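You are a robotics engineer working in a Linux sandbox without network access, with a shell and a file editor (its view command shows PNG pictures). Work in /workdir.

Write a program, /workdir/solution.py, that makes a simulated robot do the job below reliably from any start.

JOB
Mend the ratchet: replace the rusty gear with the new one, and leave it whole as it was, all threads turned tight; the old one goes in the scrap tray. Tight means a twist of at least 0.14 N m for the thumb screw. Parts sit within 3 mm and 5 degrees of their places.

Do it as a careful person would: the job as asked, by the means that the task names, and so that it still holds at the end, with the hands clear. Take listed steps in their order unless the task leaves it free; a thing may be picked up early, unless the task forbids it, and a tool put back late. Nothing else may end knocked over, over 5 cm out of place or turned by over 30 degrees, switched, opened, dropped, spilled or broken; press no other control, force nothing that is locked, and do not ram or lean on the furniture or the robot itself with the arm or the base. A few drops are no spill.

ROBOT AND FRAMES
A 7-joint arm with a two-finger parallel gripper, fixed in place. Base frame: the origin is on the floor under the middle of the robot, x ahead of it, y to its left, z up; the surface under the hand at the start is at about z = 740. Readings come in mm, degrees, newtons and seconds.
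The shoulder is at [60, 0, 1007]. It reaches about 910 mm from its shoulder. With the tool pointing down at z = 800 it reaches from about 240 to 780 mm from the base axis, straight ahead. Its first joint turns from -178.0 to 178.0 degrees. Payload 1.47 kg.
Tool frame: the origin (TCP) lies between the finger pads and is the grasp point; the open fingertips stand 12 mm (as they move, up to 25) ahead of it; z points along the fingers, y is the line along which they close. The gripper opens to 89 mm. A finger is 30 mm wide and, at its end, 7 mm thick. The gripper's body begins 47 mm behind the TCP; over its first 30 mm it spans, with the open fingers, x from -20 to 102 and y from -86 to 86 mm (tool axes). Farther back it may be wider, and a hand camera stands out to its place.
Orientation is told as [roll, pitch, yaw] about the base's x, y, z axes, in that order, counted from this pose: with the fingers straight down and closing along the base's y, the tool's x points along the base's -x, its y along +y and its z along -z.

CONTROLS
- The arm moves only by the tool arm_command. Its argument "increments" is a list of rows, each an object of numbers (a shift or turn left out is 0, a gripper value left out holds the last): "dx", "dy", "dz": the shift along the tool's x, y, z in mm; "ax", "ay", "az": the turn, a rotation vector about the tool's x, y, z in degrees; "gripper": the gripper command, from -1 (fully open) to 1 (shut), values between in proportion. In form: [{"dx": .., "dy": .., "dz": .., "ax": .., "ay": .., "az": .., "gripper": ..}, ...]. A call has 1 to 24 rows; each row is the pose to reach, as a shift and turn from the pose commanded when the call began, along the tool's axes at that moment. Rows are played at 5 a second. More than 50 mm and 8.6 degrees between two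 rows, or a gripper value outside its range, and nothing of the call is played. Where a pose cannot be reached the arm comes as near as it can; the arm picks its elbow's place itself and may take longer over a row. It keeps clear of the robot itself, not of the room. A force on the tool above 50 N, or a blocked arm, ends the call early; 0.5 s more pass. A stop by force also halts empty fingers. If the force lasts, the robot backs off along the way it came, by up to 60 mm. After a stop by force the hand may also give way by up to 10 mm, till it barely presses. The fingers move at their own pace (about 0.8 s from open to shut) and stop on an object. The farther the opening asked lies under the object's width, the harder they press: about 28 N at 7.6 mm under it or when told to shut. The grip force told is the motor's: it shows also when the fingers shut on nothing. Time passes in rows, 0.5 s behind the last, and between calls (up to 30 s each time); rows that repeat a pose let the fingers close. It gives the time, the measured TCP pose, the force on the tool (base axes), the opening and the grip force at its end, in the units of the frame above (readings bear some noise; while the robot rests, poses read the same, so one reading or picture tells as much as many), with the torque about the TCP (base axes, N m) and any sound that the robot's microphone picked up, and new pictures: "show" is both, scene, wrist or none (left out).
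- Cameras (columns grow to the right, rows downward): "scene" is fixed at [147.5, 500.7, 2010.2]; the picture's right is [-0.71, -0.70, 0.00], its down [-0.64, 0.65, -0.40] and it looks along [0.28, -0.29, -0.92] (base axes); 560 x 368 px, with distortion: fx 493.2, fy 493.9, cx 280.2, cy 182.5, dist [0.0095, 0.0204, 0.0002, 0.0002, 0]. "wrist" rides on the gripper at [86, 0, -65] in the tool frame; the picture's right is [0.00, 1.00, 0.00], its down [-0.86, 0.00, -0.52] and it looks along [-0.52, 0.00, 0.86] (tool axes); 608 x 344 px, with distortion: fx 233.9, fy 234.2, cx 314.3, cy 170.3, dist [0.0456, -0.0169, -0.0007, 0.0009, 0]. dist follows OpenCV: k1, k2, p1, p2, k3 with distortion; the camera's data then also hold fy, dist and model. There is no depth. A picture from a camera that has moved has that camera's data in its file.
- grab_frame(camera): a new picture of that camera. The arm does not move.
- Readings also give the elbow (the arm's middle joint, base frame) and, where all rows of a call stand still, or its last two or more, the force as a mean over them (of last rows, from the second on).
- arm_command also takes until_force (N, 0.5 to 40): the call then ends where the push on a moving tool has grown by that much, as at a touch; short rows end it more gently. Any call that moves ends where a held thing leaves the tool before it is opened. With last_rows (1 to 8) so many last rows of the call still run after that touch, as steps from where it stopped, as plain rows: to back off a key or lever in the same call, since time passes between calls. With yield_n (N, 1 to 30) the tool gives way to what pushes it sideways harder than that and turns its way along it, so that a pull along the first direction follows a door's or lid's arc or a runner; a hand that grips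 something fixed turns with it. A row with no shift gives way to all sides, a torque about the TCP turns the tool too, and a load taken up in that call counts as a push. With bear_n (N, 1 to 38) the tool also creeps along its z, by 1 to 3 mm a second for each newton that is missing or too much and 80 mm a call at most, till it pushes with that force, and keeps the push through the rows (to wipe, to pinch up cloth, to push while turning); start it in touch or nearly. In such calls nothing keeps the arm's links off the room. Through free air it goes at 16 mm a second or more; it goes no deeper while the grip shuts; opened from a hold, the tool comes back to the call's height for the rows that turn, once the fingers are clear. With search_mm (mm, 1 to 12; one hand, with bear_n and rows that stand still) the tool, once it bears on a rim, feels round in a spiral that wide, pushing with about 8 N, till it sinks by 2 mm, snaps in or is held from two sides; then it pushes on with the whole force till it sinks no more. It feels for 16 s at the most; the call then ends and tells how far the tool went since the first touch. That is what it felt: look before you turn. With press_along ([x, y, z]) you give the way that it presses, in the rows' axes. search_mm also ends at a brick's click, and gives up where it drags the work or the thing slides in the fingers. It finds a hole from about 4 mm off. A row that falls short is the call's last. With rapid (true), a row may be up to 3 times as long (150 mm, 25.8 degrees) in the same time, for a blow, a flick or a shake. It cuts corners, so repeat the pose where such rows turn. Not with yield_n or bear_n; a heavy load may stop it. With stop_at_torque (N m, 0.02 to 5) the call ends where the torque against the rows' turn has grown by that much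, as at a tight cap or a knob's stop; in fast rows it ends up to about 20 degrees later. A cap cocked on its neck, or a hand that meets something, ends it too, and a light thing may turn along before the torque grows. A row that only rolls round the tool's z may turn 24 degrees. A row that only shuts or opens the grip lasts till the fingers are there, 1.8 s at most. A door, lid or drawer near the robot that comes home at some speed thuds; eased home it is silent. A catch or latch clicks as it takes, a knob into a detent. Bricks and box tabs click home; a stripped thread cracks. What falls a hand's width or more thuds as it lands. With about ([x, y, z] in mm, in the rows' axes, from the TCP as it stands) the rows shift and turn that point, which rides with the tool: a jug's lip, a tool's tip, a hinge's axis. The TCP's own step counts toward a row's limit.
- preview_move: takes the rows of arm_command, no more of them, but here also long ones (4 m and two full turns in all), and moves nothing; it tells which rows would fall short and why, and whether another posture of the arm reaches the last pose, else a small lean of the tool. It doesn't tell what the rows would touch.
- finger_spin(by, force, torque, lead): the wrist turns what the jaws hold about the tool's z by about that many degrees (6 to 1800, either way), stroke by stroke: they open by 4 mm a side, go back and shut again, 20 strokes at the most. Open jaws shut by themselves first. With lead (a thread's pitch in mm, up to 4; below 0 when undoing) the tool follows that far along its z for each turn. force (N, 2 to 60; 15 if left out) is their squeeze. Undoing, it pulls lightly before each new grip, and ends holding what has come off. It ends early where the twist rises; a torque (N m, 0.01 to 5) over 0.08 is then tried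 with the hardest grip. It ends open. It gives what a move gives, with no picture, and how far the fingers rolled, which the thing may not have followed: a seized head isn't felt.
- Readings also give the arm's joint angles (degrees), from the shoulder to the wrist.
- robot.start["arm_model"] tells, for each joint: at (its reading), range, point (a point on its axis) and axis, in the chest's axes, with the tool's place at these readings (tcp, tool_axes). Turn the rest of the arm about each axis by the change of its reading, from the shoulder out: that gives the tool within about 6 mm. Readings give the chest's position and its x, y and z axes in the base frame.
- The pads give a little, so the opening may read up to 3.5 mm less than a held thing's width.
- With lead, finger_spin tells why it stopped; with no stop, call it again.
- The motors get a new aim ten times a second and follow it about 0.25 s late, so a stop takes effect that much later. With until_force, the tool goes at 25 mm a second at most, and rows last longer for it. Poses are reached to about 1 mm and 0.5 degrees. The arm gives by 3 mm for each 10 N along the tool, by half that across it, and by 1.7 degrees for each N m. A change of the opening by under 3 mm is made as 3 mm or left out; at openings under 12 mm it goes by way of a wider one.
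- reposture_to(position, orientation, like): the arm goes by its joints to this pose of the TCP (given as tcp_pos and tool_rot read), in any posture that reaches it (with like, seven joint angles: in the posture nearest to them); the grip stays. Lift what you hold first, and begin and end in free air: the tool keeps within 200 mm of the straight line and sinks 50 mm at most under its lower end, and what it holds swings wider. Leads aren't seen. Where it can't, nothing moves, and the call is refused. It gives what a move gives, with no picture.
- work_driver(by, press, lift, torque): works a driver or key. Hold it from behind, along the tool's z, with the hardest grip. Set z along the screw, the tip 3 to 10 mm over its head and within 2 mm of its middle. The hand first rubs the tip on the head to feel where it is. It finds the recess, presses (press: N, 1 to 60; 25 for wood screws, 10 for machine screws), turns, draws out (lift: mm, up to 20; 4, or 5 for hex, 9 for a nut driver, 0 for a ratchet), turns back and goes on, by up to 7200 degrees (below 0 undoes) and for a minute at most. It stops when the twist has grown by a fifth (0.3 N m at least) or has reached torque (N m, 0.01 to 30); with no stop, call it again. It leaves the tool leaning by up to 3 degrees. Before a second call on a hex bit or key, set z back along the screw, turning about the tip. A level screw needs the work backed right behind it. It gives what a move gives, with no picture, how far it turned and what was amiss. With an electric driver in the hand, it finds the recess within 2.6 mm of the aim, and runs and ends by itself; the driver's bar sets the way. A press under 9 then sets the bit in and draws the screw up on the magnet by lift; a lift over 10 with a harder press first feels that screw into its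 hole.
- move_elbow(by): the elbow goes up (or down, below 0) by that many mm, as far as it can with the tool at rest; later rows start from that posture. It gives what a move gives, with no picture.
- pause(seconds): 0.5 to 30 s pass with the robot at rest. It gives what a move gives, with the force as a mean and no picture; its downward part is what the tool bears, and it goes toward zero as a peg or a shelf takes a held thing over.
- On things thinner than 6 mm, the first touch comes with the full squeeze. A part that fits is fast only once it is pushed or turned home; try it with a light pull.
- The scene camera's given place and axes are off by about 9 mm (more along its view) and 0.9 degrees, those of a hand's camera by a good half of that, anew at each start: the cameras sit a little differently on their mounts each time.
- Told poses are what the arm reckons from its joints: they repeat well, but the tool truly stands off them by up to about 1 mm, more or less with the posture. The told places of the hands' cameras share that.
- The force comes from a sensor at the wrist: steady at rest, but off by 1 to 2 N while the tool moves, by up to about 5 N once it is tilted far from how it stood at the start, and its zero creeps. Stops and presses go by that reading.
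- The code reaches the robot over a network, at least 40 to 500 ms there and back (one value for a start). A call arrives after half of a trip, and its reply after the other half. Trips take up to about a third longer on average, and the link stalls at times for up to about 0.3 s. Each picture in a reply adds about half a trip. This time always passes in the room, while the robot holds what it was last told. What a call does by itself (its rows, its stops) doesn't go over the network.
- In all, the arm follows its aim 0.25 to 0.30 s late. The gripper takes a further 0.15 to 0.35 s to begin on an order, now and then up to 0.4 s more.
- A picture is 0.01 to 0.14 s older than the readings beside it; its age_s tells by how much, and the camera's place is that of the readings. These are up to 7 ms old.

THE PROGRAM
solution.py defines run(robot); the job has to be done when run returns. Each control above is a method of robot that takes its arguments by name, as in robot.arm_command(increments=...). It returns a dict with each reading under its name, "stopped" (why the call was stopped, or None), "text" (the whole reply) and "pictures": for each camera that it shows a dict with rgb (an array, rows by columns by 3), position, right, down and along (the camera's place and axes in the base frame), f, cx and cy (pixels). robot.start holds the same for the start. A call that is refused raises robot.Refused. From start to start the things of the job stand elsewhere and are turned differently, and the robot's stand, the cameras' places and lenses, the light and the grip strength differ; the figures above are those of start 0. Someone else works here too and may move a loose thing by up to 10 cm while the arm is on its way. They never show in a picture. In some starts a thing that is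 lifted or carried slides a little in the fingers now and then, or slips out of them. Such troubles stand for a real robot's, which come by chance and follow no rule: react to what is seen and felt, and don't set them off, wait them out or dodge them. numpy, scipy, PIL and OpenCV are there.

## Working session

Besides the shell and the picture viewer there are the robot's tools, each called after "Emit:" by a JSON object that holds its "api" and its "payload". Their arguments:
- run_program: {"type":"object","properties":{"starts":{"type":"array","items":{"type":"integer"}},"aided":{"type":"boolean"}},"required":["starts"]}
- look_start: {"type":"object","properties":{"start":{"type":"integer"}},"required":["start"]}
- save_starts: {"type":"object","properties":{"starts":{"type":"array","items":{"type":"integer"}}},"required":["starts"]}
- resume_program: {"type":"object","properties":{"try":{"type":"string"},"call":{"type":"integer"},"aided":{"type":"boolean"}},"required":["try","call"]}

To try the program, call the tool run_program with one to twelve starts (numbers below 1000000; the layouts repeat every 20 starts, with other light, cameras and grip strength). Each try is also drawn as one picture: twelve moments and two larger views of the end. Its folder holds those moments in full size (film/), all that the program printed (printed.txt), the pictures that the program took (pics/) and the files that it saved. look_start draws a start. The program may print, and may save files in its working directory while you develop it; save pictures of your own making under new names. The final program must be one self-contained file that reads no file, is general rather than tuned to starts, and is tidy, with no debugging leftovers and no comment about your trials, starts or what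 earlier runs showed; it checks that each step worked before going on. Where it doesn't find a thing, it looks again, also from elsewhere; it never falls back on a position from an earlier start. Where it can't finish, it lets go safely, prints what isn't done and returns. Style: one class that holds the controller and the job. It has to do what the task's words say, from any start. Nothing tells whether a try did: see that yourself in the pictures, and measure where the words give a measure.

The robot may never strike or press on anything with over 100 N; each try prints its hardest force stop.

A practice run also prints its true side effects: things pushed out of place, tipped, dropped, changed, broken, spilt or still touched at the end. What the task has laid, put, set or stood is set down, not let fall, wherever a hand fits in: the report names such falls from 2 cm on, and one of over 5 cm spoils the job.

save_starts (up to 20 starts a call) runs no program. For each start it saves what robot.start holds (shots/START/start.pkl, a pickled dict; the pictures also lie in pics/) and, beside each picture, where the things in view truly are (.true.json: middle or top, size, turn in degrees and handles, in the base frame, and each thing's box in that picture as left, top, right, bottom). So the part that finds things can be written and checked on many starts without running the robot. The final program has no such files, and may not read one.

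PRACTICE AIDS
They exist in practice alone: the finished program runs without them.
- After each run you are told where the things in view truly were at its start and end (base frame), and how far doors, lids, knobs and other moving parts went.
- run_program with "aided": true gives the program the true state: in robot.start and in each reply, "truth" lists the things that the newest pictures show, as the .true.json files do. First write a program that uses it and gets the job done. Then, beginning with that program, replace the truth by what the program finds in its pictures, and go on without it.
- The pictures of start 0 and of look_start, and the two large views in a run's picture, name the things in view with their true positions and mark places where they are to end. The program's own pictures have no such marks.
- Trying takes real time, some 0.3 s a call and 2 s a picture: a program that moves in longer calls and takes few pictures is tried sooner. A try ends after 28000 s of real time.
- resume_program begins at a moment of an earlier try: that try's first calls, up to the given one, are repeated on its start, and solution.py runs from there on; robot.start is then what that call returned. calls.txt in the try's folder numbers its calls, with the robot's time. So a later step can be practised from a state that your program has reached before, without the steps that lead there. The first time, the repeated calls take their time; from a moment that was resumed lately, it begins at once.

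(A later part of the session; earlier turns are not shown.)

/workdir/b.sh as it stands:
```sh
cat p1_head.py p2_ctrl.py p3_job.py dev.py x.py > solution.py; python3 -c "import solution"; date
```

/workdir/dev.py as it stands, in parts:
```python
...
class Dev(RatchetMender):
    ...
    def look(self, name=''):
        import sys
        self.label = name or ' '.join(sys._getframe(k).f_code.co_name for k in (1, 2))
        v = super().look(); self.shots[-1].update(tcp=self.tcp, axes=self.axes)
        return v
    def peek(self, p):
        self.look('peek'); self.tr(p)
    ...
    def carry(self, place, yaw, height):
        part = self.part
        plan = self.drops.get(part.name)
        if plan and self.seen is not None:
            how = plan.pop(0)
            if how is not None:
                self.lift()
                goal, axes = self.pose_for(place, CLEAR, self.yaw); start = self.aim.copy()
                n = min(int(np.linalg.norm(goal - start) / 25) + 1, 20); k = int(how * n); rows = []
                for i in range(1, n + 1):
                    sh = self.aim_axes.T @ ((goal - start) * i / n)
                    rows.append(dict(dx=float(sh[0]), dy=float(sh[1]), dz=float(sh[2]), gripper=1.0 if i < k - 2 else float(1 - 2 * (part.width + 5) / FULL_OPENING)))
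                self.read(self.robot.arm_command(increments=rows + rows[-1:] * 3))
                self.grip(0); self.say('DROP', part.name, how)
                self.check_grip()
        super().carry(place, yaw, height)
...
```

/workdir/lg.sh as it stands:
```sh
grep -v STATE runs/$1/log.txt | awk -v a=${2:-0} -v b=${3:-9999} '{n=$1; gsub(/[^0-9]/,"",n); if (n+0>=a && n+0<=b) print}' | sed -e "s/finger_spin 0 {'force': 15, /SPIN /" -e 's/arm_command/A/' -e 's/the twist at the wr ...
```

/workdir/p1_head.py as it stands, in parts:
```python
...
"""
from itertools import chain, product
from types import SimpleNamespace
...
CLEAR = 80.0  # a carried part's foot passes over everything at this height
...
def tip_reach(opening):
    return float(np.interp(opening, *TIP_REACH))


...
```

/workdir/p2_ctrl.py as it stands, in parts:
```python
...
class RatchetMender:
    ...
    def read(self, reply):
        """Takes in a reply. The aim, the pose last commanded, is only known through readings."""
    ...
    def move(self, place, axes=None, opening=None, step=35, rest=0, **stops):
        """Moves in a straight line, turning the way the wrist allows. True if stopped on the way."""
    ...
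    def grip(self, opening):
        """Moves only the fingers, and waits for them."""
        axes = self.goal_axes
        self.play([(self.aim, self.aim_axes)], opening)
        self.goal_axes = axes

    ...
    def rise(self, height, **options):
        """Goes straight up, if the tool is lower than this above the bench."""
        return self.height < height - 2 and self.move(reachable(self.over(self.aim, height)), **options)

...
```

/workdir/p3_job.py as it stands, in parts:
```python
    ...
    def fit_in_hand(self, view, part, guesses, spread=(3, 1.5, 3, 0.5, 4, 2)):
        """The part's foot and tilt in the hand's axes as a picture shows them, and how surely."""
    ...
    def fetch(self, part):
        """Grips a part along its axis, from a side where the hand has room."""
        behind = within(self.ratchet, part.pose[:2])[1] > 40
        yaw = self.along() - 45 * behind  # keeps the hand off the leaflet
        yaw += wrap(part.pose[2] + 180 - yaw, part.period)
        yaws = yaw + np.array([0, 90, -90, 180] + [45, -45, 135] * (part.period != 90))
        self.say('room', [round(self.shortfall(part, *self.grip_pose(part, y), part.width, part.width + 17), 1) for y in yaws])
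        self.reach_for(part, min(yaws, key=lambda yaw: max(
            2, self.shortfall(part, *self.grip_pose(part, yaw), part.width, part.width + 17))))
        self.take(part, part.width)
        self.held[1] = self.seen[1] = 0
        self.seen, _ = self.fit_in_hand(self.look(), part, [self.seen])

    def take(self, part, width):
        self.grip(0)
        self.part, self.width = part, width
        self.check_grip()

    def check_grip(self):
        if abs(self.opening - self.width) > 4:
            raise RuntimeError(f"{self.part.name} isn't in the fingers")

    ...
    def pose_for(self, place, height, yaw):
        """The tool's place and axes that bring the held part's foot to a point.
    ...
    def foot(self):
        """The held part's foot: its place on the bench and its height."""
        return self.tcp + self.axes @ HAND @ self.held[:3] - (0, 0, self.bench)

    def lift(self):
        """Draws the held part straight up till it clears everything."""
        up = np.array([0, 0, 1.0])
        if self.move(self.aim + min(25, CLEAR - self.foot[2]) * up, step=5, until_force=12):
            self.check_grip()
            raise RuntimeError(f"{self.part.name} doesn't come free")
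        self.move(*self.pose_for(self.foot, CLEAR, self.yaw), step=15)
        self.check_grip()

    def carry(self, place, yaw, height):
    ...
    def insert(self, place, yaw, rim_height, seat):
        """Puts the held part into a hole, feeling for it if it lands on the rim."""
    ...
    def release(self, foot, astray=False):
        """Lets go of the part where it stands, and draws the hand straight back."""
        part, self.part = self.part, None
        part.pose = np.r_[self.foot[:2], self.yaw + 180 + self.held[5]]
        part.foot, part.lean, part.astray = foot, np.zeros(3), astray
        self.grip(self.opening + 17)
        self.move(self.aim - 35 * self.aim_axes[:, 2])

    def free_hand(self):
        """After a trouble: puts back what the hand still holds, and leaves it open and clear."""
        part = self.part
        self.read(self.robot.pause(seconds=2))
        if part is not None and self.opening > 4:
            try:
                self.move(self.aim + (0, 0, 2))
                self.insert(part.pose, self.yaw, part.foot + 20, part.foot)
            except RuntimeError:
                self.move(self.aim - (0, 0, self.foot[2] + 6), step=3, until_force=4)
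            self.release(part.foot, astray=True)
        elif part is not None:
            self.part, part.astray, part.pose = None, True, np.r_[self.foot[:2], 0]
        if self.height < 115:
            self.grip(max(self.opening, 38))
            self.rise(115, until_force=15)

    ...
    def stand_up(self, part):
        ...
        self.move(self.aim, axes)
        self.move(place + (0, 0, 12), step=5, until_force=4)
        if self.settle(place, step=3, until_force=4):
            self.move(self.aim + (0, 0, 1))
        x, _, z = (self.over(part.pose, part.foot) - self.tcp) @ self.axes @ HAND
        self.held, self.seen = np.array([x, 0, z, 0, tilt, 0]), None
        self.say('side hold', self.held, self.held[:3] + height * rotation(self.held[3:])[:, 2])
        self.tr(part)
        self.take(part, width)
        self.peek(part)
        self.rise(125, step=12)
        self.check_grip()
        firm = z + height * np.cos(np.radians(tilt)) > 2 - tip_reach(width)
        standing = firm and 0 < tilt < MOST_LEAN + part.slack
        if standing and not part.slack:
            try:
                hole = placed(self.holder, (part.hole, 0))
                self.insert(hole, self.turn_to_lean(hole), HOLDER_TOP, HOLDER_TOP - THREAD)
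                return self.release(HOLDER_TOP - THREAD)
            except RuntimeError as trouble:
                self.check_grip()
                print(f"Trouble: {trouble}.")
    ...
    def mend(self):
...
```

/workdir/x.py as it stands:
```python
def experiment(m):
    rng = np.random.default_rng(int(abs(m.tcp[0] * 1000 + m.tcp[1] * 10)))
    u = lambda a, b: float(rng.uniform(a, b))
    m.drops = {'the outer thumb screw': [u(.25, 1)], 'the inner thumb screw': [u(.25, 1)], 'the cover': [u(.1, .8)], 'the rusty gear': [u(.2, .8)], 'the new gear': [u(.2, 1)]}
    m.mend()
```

```bash
cd /workdir && python3 - <<'E'
s=open('p3_job.py').read()
s=s.replace('''        self.take(part, width)
        self.peek(part)
        self.rise(125, step=12)
        self.check_grip()
        firm = z + height * np.cos(np.radians(tilt)) > 2 - tip_reach(width)
''','''        self.grip(0)
        self.part, self.width = part, np.clip(self.opening, 9, span)
        self.peek(part)
        self.draw_up(125 - self.height)
        firm = abs(self.opening - width) < 4 and z + height * np.cos(np.radians(tilt)) > 2 - tip_reach(width)
''')
s=s.replace('''        self.take(part, part.width)
        self.held[1] = self.seen[1] = 0
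        self.seen, _ = self.fit_in_hand(self.look(), part, [self.seen])

    def take(self, part, width):
        self.grip(0)
        self.part, self.width = part, width
        self.check_grip()
''','''        self.grip(0)
        self.part, self.width = part, part.width
        self.check_grip()
        self.held[1] = self.seen[1] = 0
        self.seen, _ = self.fit_in_hand(self.look(), part, [self.seen])
''')
s=s.replace('''    def lift(self):
        """Draws the held part straight up till it clears everything."""
        up = np.array([0, 0, 1.0])
        if self.move(self.aim + min(25, CLEAR - self.foot[2]) * up, step=5, until_force=12):
            self.check_grip()
            raise RuntimeError(f"{self.part.name} doesn't come free")
        self.move(*self.pose_for(self.foot, CLEAR, self.yaw), step=15)
        self.check_grip()
''','''    def draw_up(self, by):
        """Draws the held part straight up, and doesn't force it."""
        self.check_grip()
        stopped = self.move(self.aim + (0, 0, by), step=5, until_force=12)
        self.check_grip()
        if stopped:
            raise RuntimeError(f"{self.part.name} doesn't come free")

    def lift(self):
        """Lifts the held part till it clears everything."""
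        self.draw_up(min(25, CLEAR - self.foot[2]))
        self.move(*self.pose_for(self.foot, CLEAR, self.yaw), step=15)
        self.check_grip()
''')
s=s.replace('''            try:
                self.move(self.aim + (0, 0, 2))
                self.insert(part.pose, self.yaw, part.foot + 20, part.foot)
            except RuntimeError:
                self.move(self.aim - (0, 0, self.foot[2] + 6), step=3, until_force=4)
            self.release(part.foot, astray=True)
''','''            with suppress(RuntimeError):
                self.draw_up(2)
                if self.seen is not None:
                    self.insert(part.pose, self.yaw, part.foot + 20, part.foot)
            self.move(self.aim - (0, 0, max(self.foot[2], 0) + 6), step=3, until_force=3)
            self.release(part.foot, astray=True)
''')
open('p3_job.py','w').write(s)
s=open('p1_head.py').read()
s=s.replace("from itertools import chain, product","from contextlib import suppress\nfrom itertools import chain, product")
open('p1_head.py','w').write(s)
E
sed -n '/def side_grips/,/def spin/p' p3_job.py; sh b.sh
```

```text
    def side_grips(self, part):
        """Ways to grip a toppled part from above, by its sides or by its two ends.

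        A grip costs the less the deeper it is and the less the tool must lean to right the part.
        """
        axis, foot = rotation(part.lean)[:, 2], self.over(part.pose, part.foot)
        length = corners(part.sketch)[:, 2].max()
        grips = [(*side, part.breadth, turn) for side in part.sides
                 for turn in range(0, 360, 20 if axis[2] < -0.98 else 180)]
        grips += [(length / 2, length, length, turn) for turn in (90, 270) if abs(axis[2]) < 0.5]
        for (height, width, span, turn), lean, aside in product(grips, (0, 14, 25, -20), (0, -8, 8, -14, 14)):
            yaw = bearing(-axis) + turn
            axes = tool_axes(yaw, leaning(lean, yaw + 180))
            place = foot + height * axis - axes @ (aside, 0, tip_reach(width) - 10)
            higher = self.shortfall(part, place, axes, width, span + 12)
            tilt = 90 + part.slack if span == length else bearing((axis @ axes @ HAND)[::-2])
            cost = (0.3 * higher ** 2 + aside ** 2 / 16 + abs(lean) / 10 + 3 * max(overreach(place), 0)
                    + (0.6 * (tilt - part.slack) if 0 < tilt < MOST_LEAN + part.slack else 60)
                    + height * part.slack / 50 + 15 * (span == length))
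            yield cost, place + (0, 0, higher), axes, height, width, span, tilt

    def stand_up(self, part):
        """Picks up a toppled part and stands it up, or else lays it where it is easier to grip."""
        spare = self.bare_place()
        cost, place, axes, height, width, span, tilt = min(self.side_grips(part), key=lambda grip: grip[0])
        self.say('side grip', cost, place, yaw_and_lean(axes), height, width, tilt)
        part.astray = True
        self.travel(place, 125, yaw_and_lean(axes)[0], span + 12)
        self.move(self.aim, axes)
        self.move(place + (0, 0, 12), step=5, until_force=4)
        if self.settle(place, step=3, until_force=4):
            self.move(self.aim + (0, 0, 1))
        x, _, z = (self.over(part.pose, part.foot) - self.tcp) @ self.axes @ HAND
        self.held, self.seen = np.array([x, 0, z, 0, tilt, 0]), None
        self.say('side hold', self.held, self.held[:3] + height * rotation(self.held[3:])[:, 2])
        self.tr(part)
        self.grip(0)
        self.part, self.width = part, np.clip(self.opening, 9, span)
        self.peek(part)
        self.draw_up(125 - self.height)
        firm = abs(self.opening - width) < 4 and z + height * np.cos(np.radians(tilt)) > 2 - tip_reach(width)
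        standing = firm and 0 < tilt < MOST_LEAN + part.slack
        if standing and not part.slack:
            try:
                hole = placed(self.holder, (part.hole, 0))
                self.insert(hole, self.turn_to_lean(hole), HOLDER_TOP, HOLDER_TOP - THREAD)
                return self.release(HOLDER_TOP - THREAD)
            except RuntimeError as trouble:
                self.check_grip()
                print(f"Trouble: {trouble}.")
                standing = False
        self.lay_down(spare, min(tilt, MOST_LEAN) if standing else MOST_LEAN * (abs(tilt) > 135))

    def turn_to_lean(self, place):
        """Takes the held part over a place; gives a yaw at which the tool can lean as needed there."""
        for turn in (-45, -15, -75):
            self.travel(place, 125, self.ratchet[2] + turn + 180 * (self.held[4] < 0))
            self.check_grip()
            if self.in_reach(*(self.pose_for(place, height, self.yaw) for height in (CLEAR, 0))):
                return self.yaw
        raise RuntimeError(f"the arm can't lean far enough to stand up {self.part.name}")

    def lay_down(self, place, lean):
        """Sets a part that is gripped from the side on the bench, with the tool leaning."""
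        lowest = (corners(self.part.sketch) @ rotation((0, self.held[4] - lean, 0))[2]).min()
        self.held = np.r_[self.held[:3] + lowest * rotation((0, lean, 0))[:, 2], 0, lean, 0]
        yaw = self.turn_to_lean(place)
        self.carry(place, yaw, 30)
        self.lower(place, yaw, 0)
        self.release(0, astray=True)

    # ------------------------------------------------------------ the steps of the job

    def spin(self, screw, by, **options):
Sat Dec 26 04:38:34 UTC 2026
```

```bash
cd /workdir && cp x.py x_inject.py && printf 'def experiment(m):\n    m.mend()\n' > x.py && sh b.sh
```

```text
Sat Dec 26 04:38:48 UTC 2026
```

Emit:
{"api": "run_program", "payload": {"starts": [61,62,63,64,66,67,68,69,70,71,72,73], "aided": true}}

```text
start 61: the program ran to its end; ended at 1175 s after 357 calls; force stops 0; side effects: none; picture: runs/026_start61/film.png
truly, at the start (base frame, mm): new gear middle [484.0, 71.0, 767.0], turned 70.0 degrees; cover plate middle [680.0, -67.0, 785.0], turned -90.0 degrees; thumb screw middle [680.0, -18.0, 791.0], turned -90.0 degrees; thumb screw middle [680.0, -112.0, 791.0], turned -90.0 degrees; rusty gear middle [680.0, -60.0, 786.0], turned -90.0 degrees; scrap tray top [730.0, 140.0, 744.0], turned -90.0 degrees
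truly, at the end (base frame, mm): new gear middle [680.0, -60.0, 786.0], turned 90.0 degrees; cover plate middle [680.0, -67.0, 785.0], turned -90.0 degrees; thumb screw middle [680.0, -18.0, 791.0], turned 173.0 degrees; thumb screw middle [680.0, -112.0, 791.0], turned 156.0 degrees; rusty gear middle [730.0, 139.0, 771.0], turned -90.0 degrees; scrap tray top [730.0, 140.0, 744.0], turned -90.0 degrees; ratchet body middle [680.0, -233.0, 765.0], turned -90.0 degrees; ratchet leaflet middle [872.0, -170.0, 873.0], turned -91.0 degrees; scrap tray middle [730.0, 140.0, 752.0], turned -90.0 degrees
Trouble: the cover isn't in the fingers.
Trouble: the cover isn't in the fingers.
The ratchet is mended.

start 62: the program ran to its end; ended at 1120 s after 366 calls; force stops 0; side effects: none; picture: runs/026_start62/film.png
truly, at the start (base frame, mm): new gear middle [469.0, 134.0, 767.0], turned -24.0 degrees; cover plate middle [680.0, 32.0, 785.0], turned -90.0 degrees; thumb screw middle [680.0, 82.0, 791.0], turned -90.0 degrees; thumb screw middle [680.0, -12.0, 791.0], turned -90.0 degrees; rusty gear middle [680.0, 40.0, 786.0], turned -90.0 degrees; scrap tray top [692.0, 228.0, 744.0], turned -64.0 degrees; ratchet body middle [680.0, -133.0, 765.0], turned -90.0 degrees
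truly, at the end (base frame, mm): new gear middle [680.0, 39.0, 786.0], turned 0.0 degrees; cover plate middle [680.0, 32.0, 785.0], turned -90.0 degrees; thumb screw middle [680.0, 82.0, 791.0], turned 164.0 degrees; thumb screw middle [680.0, -12.0, 791.0], turned 180.0 degrees; rusty gear middle [694.0, 225.0, 771.0], turned -90.0 degrees; scrap tray top [692.0, 228.0, 744.0], turned -64.0 degrees; ratchet body middle [680.0, -134.0, 765.0], turned -90.0 degrees; ratchet leaflet middle [884.0, -134.0, 873.0], turned -86.0 degrees; scrap tray middle [692.0, 228.0, 752.0], turned -64.0 degrees
Trouble: the cover isn't in the fingers.
Trouble: the cover isn't in the fingers.
The ratchet is mended.

start 63: the program ran to its end; ended at 1042 s after 305 calls; force stops 0; side effects: none; picture: runs/026_start63/film.png
truly, at the start (base frame, mm): new gear middle [505.0, 154.0, 767.0], turned 48.0 degrees; cover plate middle [630.0, 82.0, 785.0], turned -90.0 degrees; thumb screw middle [630.0, 132.0, 791.0], turned -90.0 degrees; thumb screw middle [630.0, 38.0, 791.0], turned -90.0 degrees; rusty gear middle [630.0, 90.0, 786.0], turned -90.0 degrees; scrap tray top [680.0, 290.0, 744.0], turned -90.0 degrees
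truly, at the end (base frame, mm): new gear middle [630.0, 90.0, 786.0], turned 90.0 degrees; cover plate middle [630.0, 82.0, 785.0], turned -90.0 degrees; thumb screw middle [630.0, 132.0, 791.0], turned -165.0 degrees; thumb screw middle [630.0, 38.0, 791.0], turned -173.0 degrees; rusty gear middle [680.0, 288.0, 771.0], turned -89.0 degrees; scrap tray top [680.0, 290.0, 744.0], turned -90.0 degrees; ratchet body middle [630.0, -84.0, 765.0], turned -90.0 degrees; ratchet leaflet middle [875.0, -40.0, 873.0], turned -88.0 degrees; scrap tray middle [680.0, 290.0, 752.0], turned -90.0 degrees
The ratchet is mended.

start 64: the program ran to its end; ended at 1037 s after 321 calls; force stops 0; side effects: none; picture: runs/026_start64/film.png
truly, at the start (base frame, mm): new gear middle [718.0, 36.0, 767.0], turned -22.0 degrees; cover plate middle [630.0, 83.0, 785.0], turned -90.0 degrees; thumb screw middle [630.0, 132.0, 791.0], turned -90.0 degrees; thumb screw middle [630.0, 38.0, 791.0], turned -90.0 degrees; rusty gear middle [630.0, 90.0, 786.0], turned -90.0 degrees; scrap tray top [680.0, 290.0, 744.0], turned -90.0 degrees
truly, at the end (base frame, mm): new gear middle [629.0, 90.0, 786.0], turned 90.0 degrees; cover plate middle [630.0, 82.0, 785.0], turned -90.0 degrees; thumb screw middle [629.0, 132.0, 791.0], turned -170.0 degrees; thumb screw middle [629.0, 38.0, 791.0], turned -174.0 degrees; rusty gear middle [680.0, 289.0, 771.0], turned -90.0 degrees; scrap tray top [680.0, 290.0, 744.0], turned -90.0 degrees; ratchet body middle [630.0, -83.0, 765.0], turned -90.0 degrees; ratchet leaflet middle [869.0, -31.0, 873.0], turned -90.0 degrees; scrap tray middle [680.0, 290.0, 752.0], turned -90.0 degrees
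The ratchet is mended.

start 66: the program ran to its end; ended at 1021 s after 305 calls; force stops 0; side effects: none; picture: runs/026_start66/film.png
truly, at the start (base frame, mm): new gear middle [519.0, 190.0, 767.0], turned 131.0 degrees; cover plate middle [630.0, 32.0, 785.0], turned -90.0 degrees; thumb screw middle [630.0, 82.0, 791.0], turned -90.0 degrees; thumb screw middle [630.0, -12.0, 791.0], turned -90.0 degrees; rusty gear middle [630.0, 40.0, 786.0], turned -90.0 degrees; scrap tray top [680.0, 240.0, 744.0], turned -90.0 degrees
truly, at the end (base frame, mm): new gear middle [630.0, 39.0, 786.0], turned 90.0 degrees; cover plate middle [630.0, 32.0, 785.0], turned -90.0 degrees; thumb screw middle [630.0, 82.0, 791.0], turned -171.0 degrees; thumb screw middle [630.0, -12.0, 791.0], turned -170.0 degrees; rusty gear middle [680.0, 238.0, 771.0], turned -90.0 degrees; scrap tray top [680.0, 240.0, 744.0], turned -90.0 degrees; ratchet body middle [630.0, -134.0, 765.0], turned -90.0 degrees; ratchet leaflet middle [876.0, -54.0, 873.0], turned -91.0 degrees; scrap tray middle [680.0, 240.0, 752.0], turned -90.0 degrees
The ratchet is mended.

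start 67: the program ran to its end; ended at 1112 s after 305 calls; force stops 0; side effects: none; picture: runs/026_start67/film.png
truly, at the start (base frame, mm): new gear middle [503.0, 244.0, 767.0], turned -126.0 degrees; cover plate middle [630.0, 83.0, 785.0], turned -90.0 degrees; thumb screw middle [630.0, 132.0, 791.0], turned -90.0 degrees; thumb screw middle [630.0, 38.0, 791.0], turned -90.0 degrees; rusty gear middle [630.0, 90.0, 786.0], turned -90.0 degrees; scrap tray top [680.0, 290.0, 744.0], turned -90.0 degrees; ratchet body middle [630.0, -83.0, 765.0], turned -90.0 degrees
truly, at the end (base frame, mm): new gear middle [630.0, 90.0, 786.0], turned -89.0 degrees; cover plate middle [630.0, 83.0, 785.0], turned -90.0 degrees; thumb screw middle [630.0, 132.0, 791.0], turned -162.0 degrees; thumb screw middle [630.0, 38.0, 791.0], turned -170.0 degrees; rusty gear middle [680.0, 289.0, 771.0], turned -90.0 degrees; scrap tray top [680.0, 290.0, 744.0], turned -90.0 degrees; ratchet body middle [630.0, -83.0, 765.0], turned -90.0 degrees; ratchet leaflet middle [866.0, -51.0, 873.0], turned -88.0 degrees; scrap tray middle [680.0, 290.0, 752.0], turned -90.0 degrees
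The ratchet is mended.

start 68: the program ran to its end; ended at 1176 s after 312 calls; force stops 0; side effects: none; picture: runs/026_start68/film.png
truly, at the start (base frame, mm): new gear middle [617.0, 196.0, 767.0], turned -112.0 degrees; cover plate middle [680.0, 33.0, 785.0], turned -90.0 degrees; thumb screw middle [680.0, 82.0, 791.0], turned -90.0 degrees; thumb screw middle [680.0, -12.0, 791.0], turned -90.0 degrees; rusty gear middle [680.0, 40.0, 786.0], turned -90.0 degrees; scrap tray top [730.0, 240.0, 744.0], turned -90.0 degrees; ratchet body middle [680.0, -133.0, 765.0], turned -90.0 degrees
truly, at the end (base frame, mm): new gear middle [680.0, 40.0, 786.0], turned -90.0 degrees; cover plate middle [680.0, 33.0, 785.0], turned -90.0 degrees; thumb screw middle [680.0, 82.0, 791.0], turned -178.0 degrees; thumb screw middle [680.0, -12.0, 791.0], turned 172.0 degrees; rusty gear middle [728.0, 238.0, 771.0], turned -90.0 degrees; scrap tray top [730.0, 240.0, 744.0], turned -90.0 degrees; ratchet body middle [680.0, -133.0, 765.0], turned -90.0 degrees; ratchet leaflet middle [910.0, 76.0, 873.0], turned -87.0 degrees; scrap tray middle [730.0, 240.0, 752.0], turned -90.0 degrees
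The ratchet is mended.

start 69: the program ran to its end; ended at 1057 s after 306 calls; force stops 0; side effects: none; picture: runs/026_start69/film.png
truly, at the start (base frame, mm): new gear middle [507.0, 171.0, 767.0], turned 15.0 degrees; cover plate middle [630.0, 82.0, 785.0], turned -90.0 degrees; thumb screw middle [630.0, 132.0, 791.0], turned -90.0 degrees; thumb screw middle [630.0, 38.0, 791.0], turned -90.0 degrees; rusty gear middle [630.0, 90.0, 786.0], turned -90.0 degrees; scrap tray top [626.0, 225.0, 744.0], turned 5.0 degrees; ratchet body middle [630.0, -83.0, 765.0], turned -90.0 degrees
truly, at the end (base frame, mm): new gear middle [630.0, 90.0, 786.0], turned 0.0 degrees; cover plate middle [630.0, 82.0, 785.0], turned -90.0 degrees; thumb screw middle [629.0, 132.0, 791.0], turned -167.0 degrees; thumb screw middle [629.0, 38.0, 791.0], turned -174.0 degrees; rusty gear middle [625.0, 224.0, 771.0], turned -89.0 degrees; scrap tray top [626.0, 225.0, 744.0], turned 5.0 degrees; ratchet body middle [630.0, -84.0, 765.0], turned -90.0 degrees; ratchet leaflet middle [860.0, 29.0, 873.0], turned -94.0 degrees; scrap tray middle [626.0, 225.0, 752.0], turned 5.0 degrees
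The ratchet is mended.

start 70: the program ran to its end; ended at 1043 s after 323 calls; force stops 0; side effects: none; picture: runs/026_start70/film.png
truly, at the start (base frame, mm): new gear middle [467.0, 33.0, 767.0], turned -47.0 degrees; cover plate middle [630.0, -67.0, 785.0], turned -90.0 degrees; thumb screw middle [630.0, -18.0, 791.0], turned -90.0 degrees; thumb screw middle [630.0, -112.0, 791.0], turned -90.0 degrees; rusty gear middle [630.0, -60.0, 786.0], turned -90.0 degrees; scrap tray top [591.0, 90.0, 744.0], turned -6.0 degrees; ratchet body middle [630.0, -233.0, 765.0], turned -90.0 degrees; ratchet leaflet middle [840.0, -80.0, 873.0], turned -97.0 degrees
truly, at the end (base frame, mm): new gear middle [630.0, -60.0, 786.0], turned -90.0 degrees; cover plate middle [630.0, -68.0, 785.0], turned -90.0 degrees; thumb screw middle [630.0, -18.0, 791.0], turned -172.0 degrees; thumb screw middle [630.0, -112.0, 791.0], turned 169.0 degrees; rusty gear middle [592.0, 89.0, 771.0], turned -90.0 degrees; scrap tray top [591.0, 90.0, 744.0], turned -6.0 degrees; ratchet body middle [630.0, -233.0, 765.0], turned -90.0 degrees; ratchet leaflet middle [840.0, -80.0, 873.0], turned -97.0 degrees; scrap tray middle [591.0, 90.0, 752.0], turned -6.0 degrees
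The ratchet is mended.

start 71: the program ran to its end; ended at 1057 s after 312 calls; force stops 0; side effects: none; picture: runs/026_start71/film.png
truly, at the start (base frame, mm): new gear middle [497.0, 44.0, 767.0], turned -33.0 degrees; cover plate middle [630.0, -18.0, 785.0], turned -90.0 degrees; thumb screw middle [630.0, 32.0, 791.0], turned -90.0 degrees; thumb screw middle [630.0, -62.0, 791.0], turned -90.0 degrees; rusty gear middle [630.0, -10.0, 786.0], turned -90.0 degrees; scrap tray top [680.0, 190.0, 744.0], turned -90.0 degrees; ratchet body middle [630.0, -183.0, 765.0], turned -90.0 degrees
truly, at the end (base frame, mm): new gear middle [630.0, -11.0, 786.0], turned 0.0 degrees; cover plate middle [630.0, -18.0, 785.0], turned -90.0 degrees; thumb screw middle [630.0, 32.0, 791.0], turned -174.0 degrees; thumb screw middle [630.0, -62.0, 791.0], turned 179.0 degrees; rusty gear middle [680.0, 189.0, 771.0], turned -90.0 degrees; scrap tray top [680.0, 190.0, 744.0], turned -90.0 degrees; ratchet body middle [630.0, -184.0, 765.0], turned -90.0 degrees; ratchet leaflet middle [854.0, -152.0, 873.0], turned -94.0 degrees; scrap tray middle [680.0, 190.0, 752.0], turned -90.0 degrees
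The ratchet is mended.

start 72: the program ran to its end; ended at 1071 s after 323 calls; force stops 0; side effects: none; picture: runs/026_start72/film.png
truly, at the start (base frame, mm): new gear middle [549.0, 211.0, 767.0], turned 146.0 degrees; cover plate middle [630.0, -17.0, 785.0], turned -90.0 degrees; thumb screw middle [630.0, 32.0, 791.0], turned -90.0 degrees; thumb screw middle [630.0, -62.0, 791.0], turned -90.0 degrees; rusty gear middle [630.0, -10.0, 786.0], turned -90.0 degrees; scrap tray top [680.0, 190.0, 744.0], turned -90.0 degrees; yellow t-shirt middle [673.0, 430.0, 772.0], its own corners (two of the hem, then the upper outer ends) [[594.0, 425.0, 741.0], [666.0, 434.0, 741.0], [722.0, 331.0, 741.0], [618.0, 506.0, 741.0]], the middle of its top edge [756.0, 407.0, 745.0], 20% lying open; scrap tray middle [680.0, 190.0, 752.0], turned -90.0 degrees
truly, at the end (base frame, mm): new gear middle [630.0, -11.0, 786.0], turned -180.0 degrees; cover plate middle [630.0, -18.0, 785.0], turned -90.0 degrees; thumb screw middle [629.0, 32.0, 791.0], turned -173.0 degrees; thumb screw middle [629.0, -62.0, 791.0], turned 176.0 degrees; rusty gear middle [680.0, 189.0, 771.0], turned -90.0 degrees; scrap tray top [680.0, 190.0, 744.0], turned -90.0 degrees; ratchet body middle [630.0, -184.0, 765.0], turned -90.0 degrees; ratchet leaflet middle [855.0, -162.0, 873.0], turned -86.0 degrees; scrap tray middle [680.0, 190.0, 752.0], turned -90.0 degrees
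The ratchet is mended.

start 73: the program ran to its end; ended at 1066 s after 333 calls; force stops 0; side effects: none; picture: runs/026_start73/film.png
truly, at the start (base frame, mm): new gear middle [485.0, 332.0, 767.0], turned -117.0 degrees; cover plate middle [630.0, 83.0, 785.0], turned -90.0 degrees; thumb screw middle [630.0, 132.0, 791.0], turned -90.0 degrees; thumb screw middle [630.0, 38.0, 791.0], turned -90.0 degrees; rusty gear middle [630.0, 90.0, 786.0], turned -90.0 degrees; scrap tray top [658.0, 250.0, 744.0], turned 72.0 degrees
truly, at the end (base frame, mm): new gear middle [630.0, 90.0, 786.0], turned -90.0 degrees; cover plate middle [630.0, 83.0, 785.0], turned -90.0 degrees; thumb screw middle [630.0, 132.0, 791.0], turned -166.0 degrees; thumb screw middle [630.0, 38.0, 791.0], turned -173.0 degrees; rusty gear middle [656.0, 247.0, 771.0], turned -90.0 degrees; scrap tray top [658.0, 250.0, 744.0], turned 72.0 degrees; ratchet body middle [630.0, -83.0, 765.0], turned -90.0 degrees; ratchet leaflet middle [869.0, 0.0, 873.0], turned -86.0 degrees; scrap tray middle [658.0, 250.0, 752.0], turned 72.0 degrees
The ratchet is mended.
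```

```bash
cd /workdir; for r in 61 62 63 64 66 67 68 69 70 71 72 73; do f=runs/026_start$r/log.txt; echo "== $r: $(grep -c 'torque asked' $f) twist stops, too hard $(grep -c 'too hard' $f); seated $(grep seated $f | sed -e 's/.*seated//' | awk '{gsub(/[\[\]]/,""); printf "%s ", $3}') ; SLID $(grep -c SLID $f); searched $(grep -c searched $f); cover off $(grep 'cover off' $f | sed 's/.*by//')"; grep -i -o -E "sound[^;]*|crack|thud|click" $f | sort | uniq -c; done; sh lg.sh 026_start63 262 305 230 | grep -E "SPIN|seated"
```

```text
== 61: 4 twist stops, too hard 0; seated -0.16 0.3  ; SLID 1; searched 0; cover off  [-0.12  0.48  0.35  0.48]
== 62: 4 twist stops, too hard 0; seated -0.75 -1.07  ; SLID 2; searched 0; cover off  [0.53 0.5  0.16 0.5 ]
== 63: 4 twist stops, too hard 0; seated -0.85 -0.54  ; SLID 0; searched 0; cover off  [ 0.47 -0.07  1.09 -0.08]
== 64: 4 twist stops, too hard 0; seated -1.02 -0.38  ; SLID 0; searched 0; cover off  [0.13 0.45 0.44 0.45]
== 66: 4 twist stops, too hard 0; seated 0.16 0.02  ; SLID 0; searched 0; cover off  [0.28 0.28 0.39 0.28]
== 67: 4 twist stops, too hard 0; seated 0.35 -0.1  ; SLID 0; searched 0; cover off  [-0.21  0.4  -0.21  0.4 ]
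== 68: 5 twist stops, too hard 0; seated -0.45 -0.55  ; SLID 0; searched 0; cover off  [0.42 0.83 0.7  0.83]
== 69: 4 twist stops, too hard 0; seated -0.09 -0.07  ; SLID 2; searched 0; cover off  [0.22 0.08 0.58 0.08]
== 70: 4 twist stops, too hard 0; seated -0.33 0.06  ; SLID 2; searched 0; cover off  [ 0.4  -0.22  0.57 -0.22]
== 71: 4 twist stops, too hard 0; seated -0.63 -0.31  ; SLID 0; searched 0; cover off  [ 0.32 -0.25  0.69 -0.25]
== 72: 4 twist stops, too hard 0; seated -0.29 -0.3  ; SLID 0; searched 0; cover off  [ 0.33 -0.4   0.92 -0.41]
== 73: 4 twist stops, too hard 0; seated -0.28 -0.25  ; SLID 0; searched 0; cover off  [0.84 1.06 0.86 1.06]
[282] seated [-0.85 -0.3  -0.85  0.06 -0.03  0.03]
[303] seated [-0.47 -0.35 -0.54  0.05  0.14 -0.03]
```

```bash
cd /workdir && for r in 61 62; do grep -B9 -A22 -m2 "TROUBLE" runs/026_start$r/log.txt | grep -v STATE | grep -E "^\[|left the tool" | cut -c1-200 | head -50; echo; done
```

```text
[131] in hand the cover (3, 1.5, 3, 0.5, 4, 2) [  1.64  -0.21 -27.81  -0.13  -2.62  -0.79] 0.61
[131]    TRUTH cover plate [([680.0, -67.0, 785.0], -89.0, 0)]
[133] in hand the cover (3, 1.5, 3, 0.5, 4, 2) [  1.58   0.   -28.16  -0.16  -2.53  -0.93] 0.53
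[133]    TRUTH cover plate [([680.0, -67.0, 785.0], -89.0, 0)]
    #136 arm_command 13 {} t515.6 [470.6, -251.1, 851.3] [0.1, -0.2, 90.3] F[-0.5, 0.1, -0.5] T0.01 w25.6/1.4 j-22.7,53.4 e1283 (13s) stopped in row 13: the held thing left the tool; the commanded pos
[136] TROUBLE take_cover_off the cover isn't in the fingers
[137]    TRUTH cover plate [([472.0, -258.0, 747.0], -92.0, 0)]
[141]    TRUTH cover plate [([472.0, -258.0, 747.0], -92.0, 0)]
[144] clutter 38.26664
[144] clutter 10.78741
[144] clutter 5.1999993
[151] study [ 190.79 -210.17] 0.82 [ 472.05 -249.75  738.39] 0.71
[151]    TRUTH cover plate [([472.0, -258.0, 747.0], -92.0, 0)]
[151] room [0, 0, 0, 0, 0, 0, 0]
[156] in hand the cover (3, 1.5, 3, 0.5, 4, 2) [ -1.04   0.23 -29.41  -0.09   0.16   0.41] 0.81
[156]    TRUTH cover plate [([472.0, -258.0, 747.0], -92.0, 0)]
[158] in hand the cover (3, 1.5, 3, 0.5, 4, 2) [ -0.66   0.24 -29.32  -0.15  -0.13   0.24] 0.82
[158]    TRUTH cover plate [([472.0, -258.0, 748.0], -92.0, 0)]
    #159 arm_command 6 {'until_force': 12} t558.4 [472.1, -250.0, 789.7] [-0.2, -0.1, 87.7] F[-0.2, -0.1, 0.0] T-0.01 w0.0/15.5 j-41.2,42.7 e1257 (6s) stopped in row 5: the held thing left the tool; t
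[159] TROUBLE take_cover_off the cover isn't in the fingers
[160]    TRUTH cover plate [([472.0, -257.0, 747.0], -92.0, 0)]
[164]    TRUTH cover plate [([472.0, -257.0, 747.0], -92.0, 0)]
[167] clutter 32.964085
[167] clutter 9.3080635
[167] clutter 4.799999
[174] study [ 189.36 -208.55] 0.82 [ 472.24 -249.2   738.71] 0.81
[174]    TRUTH cover plate [([472.0, -257.0, 747.0], -92.0, 0)]
[174] room [0, 0, 0, 0, 0, 0, 0]

[143] in hand the cover (3, 1.5, 3, 0.5, 4, 2) [  0.06   0.11 -29.58   0.06  -0.9    0.15] 0.69
[143]    TRUTH cover plate [([680.0, 32.0, 785.0], -90.0, 0)]
[145] in hand the cover (3, 1.5, 3, 0.5, 4, 2) [  0.84  -0.18 -29.82   0.08  -0.85   0.18] 0.66
[145]    TRUTH cover plate [([680.0, 32.0, 785.0], -90.0, 0)]
    #148 arm_command 13 {} t508.1 [469.6, -150.7, 850.7] [0.1, 0.1, 89.7] F[-0.5, -0.5, 0.3] T0.0 w0.0/16.0 j-19.5,68.9 e1296 (12s) stopped in row 13: the held thing left the tool; the commanded pose 
[148] TROUBLE take_cover_off the cover isn't in the fingers
[149]    TRUTH cover plate [([475.0, -153.0, 747.0], -94.0, 0)]
[153]    TRUTH cover plate [([475.0, -153.0, 747.0], -94.0, 0)]
[156] clutter 56.93829
[156] clutter 11.643023
[156] clutter 6.3942375
[163] study [ 190.43 -210.41] 0.89 [ 475.93 -145.84  739.23] 0.81
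[163]    TRUTH cover plate [([475.0, -153.0, 747.0], -94.0, 0)]
[163] room [0, 0, 0, 0, 0, 0, 0]
[171] in hand the cover (3, 1.5, 3, 0.5, 4, 2) [  0.41  -0.39 -30.08   0.01  -0.45   0.29] 0.88
[171]    TRUTH cover plate [([475.0, -153.0, 747.0], -94.0, 0)]
[173] in hand the cover (3, 1.5, 3, 0.5, 4, 2) [  0.47  -0.23 -29.78   0.04  -0.6   -0.05] 0.89
[173]    TRUTH cover plate [([476.0, -153.0, 748.0], -94.0, 0)]
    #175 arm_command 4 {} t553.9 [475.7, -146.2, 846.3] [-0.1, 0.1, 86.1] F[-0.7, -0.5, 0.1] T0.0 w25.2/1.8 j-45.0,69.3 e1294 (5s) stopped in row 4: the held thing left the tool; the commanded pose is
[175] TROUBLE take_cover_off the cover isn't in the fingers
[176]    TRUTH cover plate [([475.0, -154.0, 747.0], -96.0, 0)]
[180]    TRUTH cover plate [([475.0, -154.0, 747.0], -96.0, 0)]
[183] clutter 61.08155
[183] clutter 13.15259
[183] clutter 7.040011
[190] study [ 186.51 -204.2 ] 0.86 [ 476.12 -146.45  739.15] 1.0
[190]    TRUTH cover plate [([475.0, -154.0, 747.0], -96.0, 0)]
[190] room [0, 0, 0, 0, 0, 0, 0]
```

```bash
cd /workdir && sh lg.sh 026_start62 143 150 190 | grep -v "T cover"; sh lg.sh 026_start62 171 176 190| grep -v "T cover"; for r in 61 62 69 70; do grep -A0 -E "SLID|left the tool" runs/026_start$r/log.txt | cut -c1-120;  grep -B1 SLID runs/026_start$r/log.txt | grep TRUTH | cut -c1-100; done
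```

```text
[143] in hand the cover (3, 1.5, 3, 0.5, 4, 2) [  0.06   0.11 -29.58   0.06  -0.9    0.15] 0.69
    #144 A 1 {} t501.8 [679.4, 40, 808.3] [0, -0.2, 90.2] F[-0.6, 0.6, -0.2] T0.01 w40/28.1 j-8.9,89.1 e1200
[145] in hand the cover (3, 1.5, 3, 0.5, 4, 2) [  0.84  -0.18 -29.82   0.08  -0.85   0.18] 0.66
    #146 A 6 {uf: 12} t503.8 [679.9, 39.2, 833.3] [0, -0.2, 90.1] F[-0.4, -0.5, -1.8] T0 w40/27.6 j-9.3,89.3 e1208
    #147 A 2 {} t504.9 [679.6, 39.7, 849.4] [0, -0.2, 90.1] F[-0.6, -0.4, -2] T0 w40/27.9 j-9.4,89.5 e1213
    #148 A 13 {} t508.1 [469.6, -150.7, 850.7] [0.1, 0.1, 89.7] F[-0.5, -0.5, 0.3] T0 w0/16 j-19.5,68.9 e1296 stopped in row 13: the held thing left the tool; the commanded pose is now the m
[148] TROUBLE take_cover_off the cover isn't in the fingers
    #150 pause 0 {'seconds': 2} t510.8 [469.7, -150.6, 850.7] [0.2, 0.2, 89.7] F[-0.7, -1, 0.1] T0 w0/17.8 j-19.5,69 e1296
[171] in hand the cover (3, 1.5, 3, 0.5, 4, 2) [  0.41  -0.39 -30.08   0.01  -0.45   0.29] 0.88
    #172 A 1 {} t550.5 [476.4, -145.4, 769.7] [-0.1, 0, 86.2] F[-1, -0.9, 0] T0.01 w40/27.1 j-37.5,58 e1269
[173] in hand the cover (3, 1.5, 3, 0.5, 4, 2) [  0.47  -0.23 -29.78   0.04  -0.6   -0.05] 0.89
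    #174 A 6 {uf: 12} t552.5 [475.2, -145.6, 794.3] [0, 0, 86.1] F[-0.7, -0.6, -2] T0.01 w40/27.5 j-40.8,61.6 e1279
    #175 A 4 {} t553.9 [475.7, -146.2, 846.3] [-0.1, 0.1, 86.1] F[-0.7, -0.5, 0.1] T0 w25.2/1.8 j-45,69.3 e1294 stopped in row 4: the held thing left the tool; the commanded pose is now the 
[175] TROUBLE take_cover_off the cover isn't in the fingers
    #136 arm_command 13 {} t515.6 [470.6, -251.1, 851.3] [0.1, -0.2, 90.3] F[-0.5, 0.1, -0.5] T0.01 w25.6/1.4 j-22.7,53.
--
    #159 arm_command 6 {'until_force': 12} t558.4 [472.1, -250.0, 789.7] [-0.2, -0.1, 87.7] F[-0.2, -0.1, 0.0] T-0.01 w0
--
[256] SLID [-0.82 -0.14 -0.99 -0.02  4.3  -0.43]
[256]    TRUTH cover plate [([680.0, -67.0, 826.0], -91.0, 5)]
    #148 arm_command 13 {} t508.1 [469.6, -150.7, 850.7] [0.1, 0.1, 89.7] F[-0.5, -0.5, 0.3] T0.0 w0.0/16.0 j-19.5,68.9 
--
    #175 arm_command 4 {} t553.9 [475.7, -146.2, 846.3] [-0.1, 0.1, 86.1] F[-0.7, -0.5, 0.1] T0.0 w25.2/1.8 j-45.0,69.3 
--
[296] SLID [-0.02  0.08 -1.99  0.    0.   -0.  ]
--
[317] SLID [ 0.06  0.19 -1.46  0.01 -0.03 -0.  ]
[296]    TRUTH thumb screw [([565.0, -126.0, 768.0], -159.0, 0), ([680.0, -13.0, 837.0], -161.0, 0)]
[317]    TRUTH thumb screw [([681.0, 82.0, 838.0], -166.0, 0), ([680.0, -12.0, 795.0], -161.0, 0)]
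[137] SLID [-0.84 -0.07 -1.54 -0.06  4.07  1.14]
--
[210] SLID [-0.46 -0.07 -0.91  0.01  3.23 -0.02]
[137]    TRUTH cover plate [([421.0, -107.0, 825.0], -88.0, 4)]
[210]    TRUTH cover plate [([630.0, 83.0, 825.0], -90.0, 4)]
[120] SLID [ 0.04  0.03 -2.32 -0.    0.05  0.  ]
--
[241] SLID [ -0.01   0.32 -12.05   0.01   0.06  -0.  ]
[120]    TRUTH thumb screw [([515.0, -224.0, 768.0], -147.0, 0), ([516.0, -285.0, 786.0], -169.0, 0)
[241]    TRUTH thumb screw [([515.0, -224.0, 768.0], -147.0, 0), ([631.0, -111.0, 828.0], -168.0, 2)
```

```bash
cd /workdir && cat > x.py <<'E'
def experiment(m):
    rng = np.random.default_rng(int(abs(m.tcp[0] * 1000 + m.tcp[1] * 10)))
    u = lambda a, b: float(rng.uniform(a, b))
    m.drops = {'the inner thumb screw': [u(.6, 1)], 'the new gear': [u(.85, 1.2)]}
    done = set()
    def wrapped(name, plan):
        f = getattr(m, name)
        def g(*parts):
            p = parts[0] if parts else m.cover
            if (name, p.name) not in done:
                done.add((name, p.name)); m.drops[p.name] = [plan()]
            return f(*parts)
        g.__name__ = name
        setattr(m, name, g)
    wrapped('start_screw', lambda: max(0, u(-.3, 1.2)))
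    wrapped('fit_cover', lambda: u(.7, 1.2))
    m.mend()
E
cp x.py x_inject2.py
python3 - <<'E'
s=open('/workdir/dev.py').read()
s=s.replace("k = int(how * n); rows = []","k = min(int(how * n), n + 2); rows = []")
open('/workdir/dev.py','w').write(s)
E
sh b.sh
```

```text
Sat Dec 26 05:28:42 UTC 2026
```

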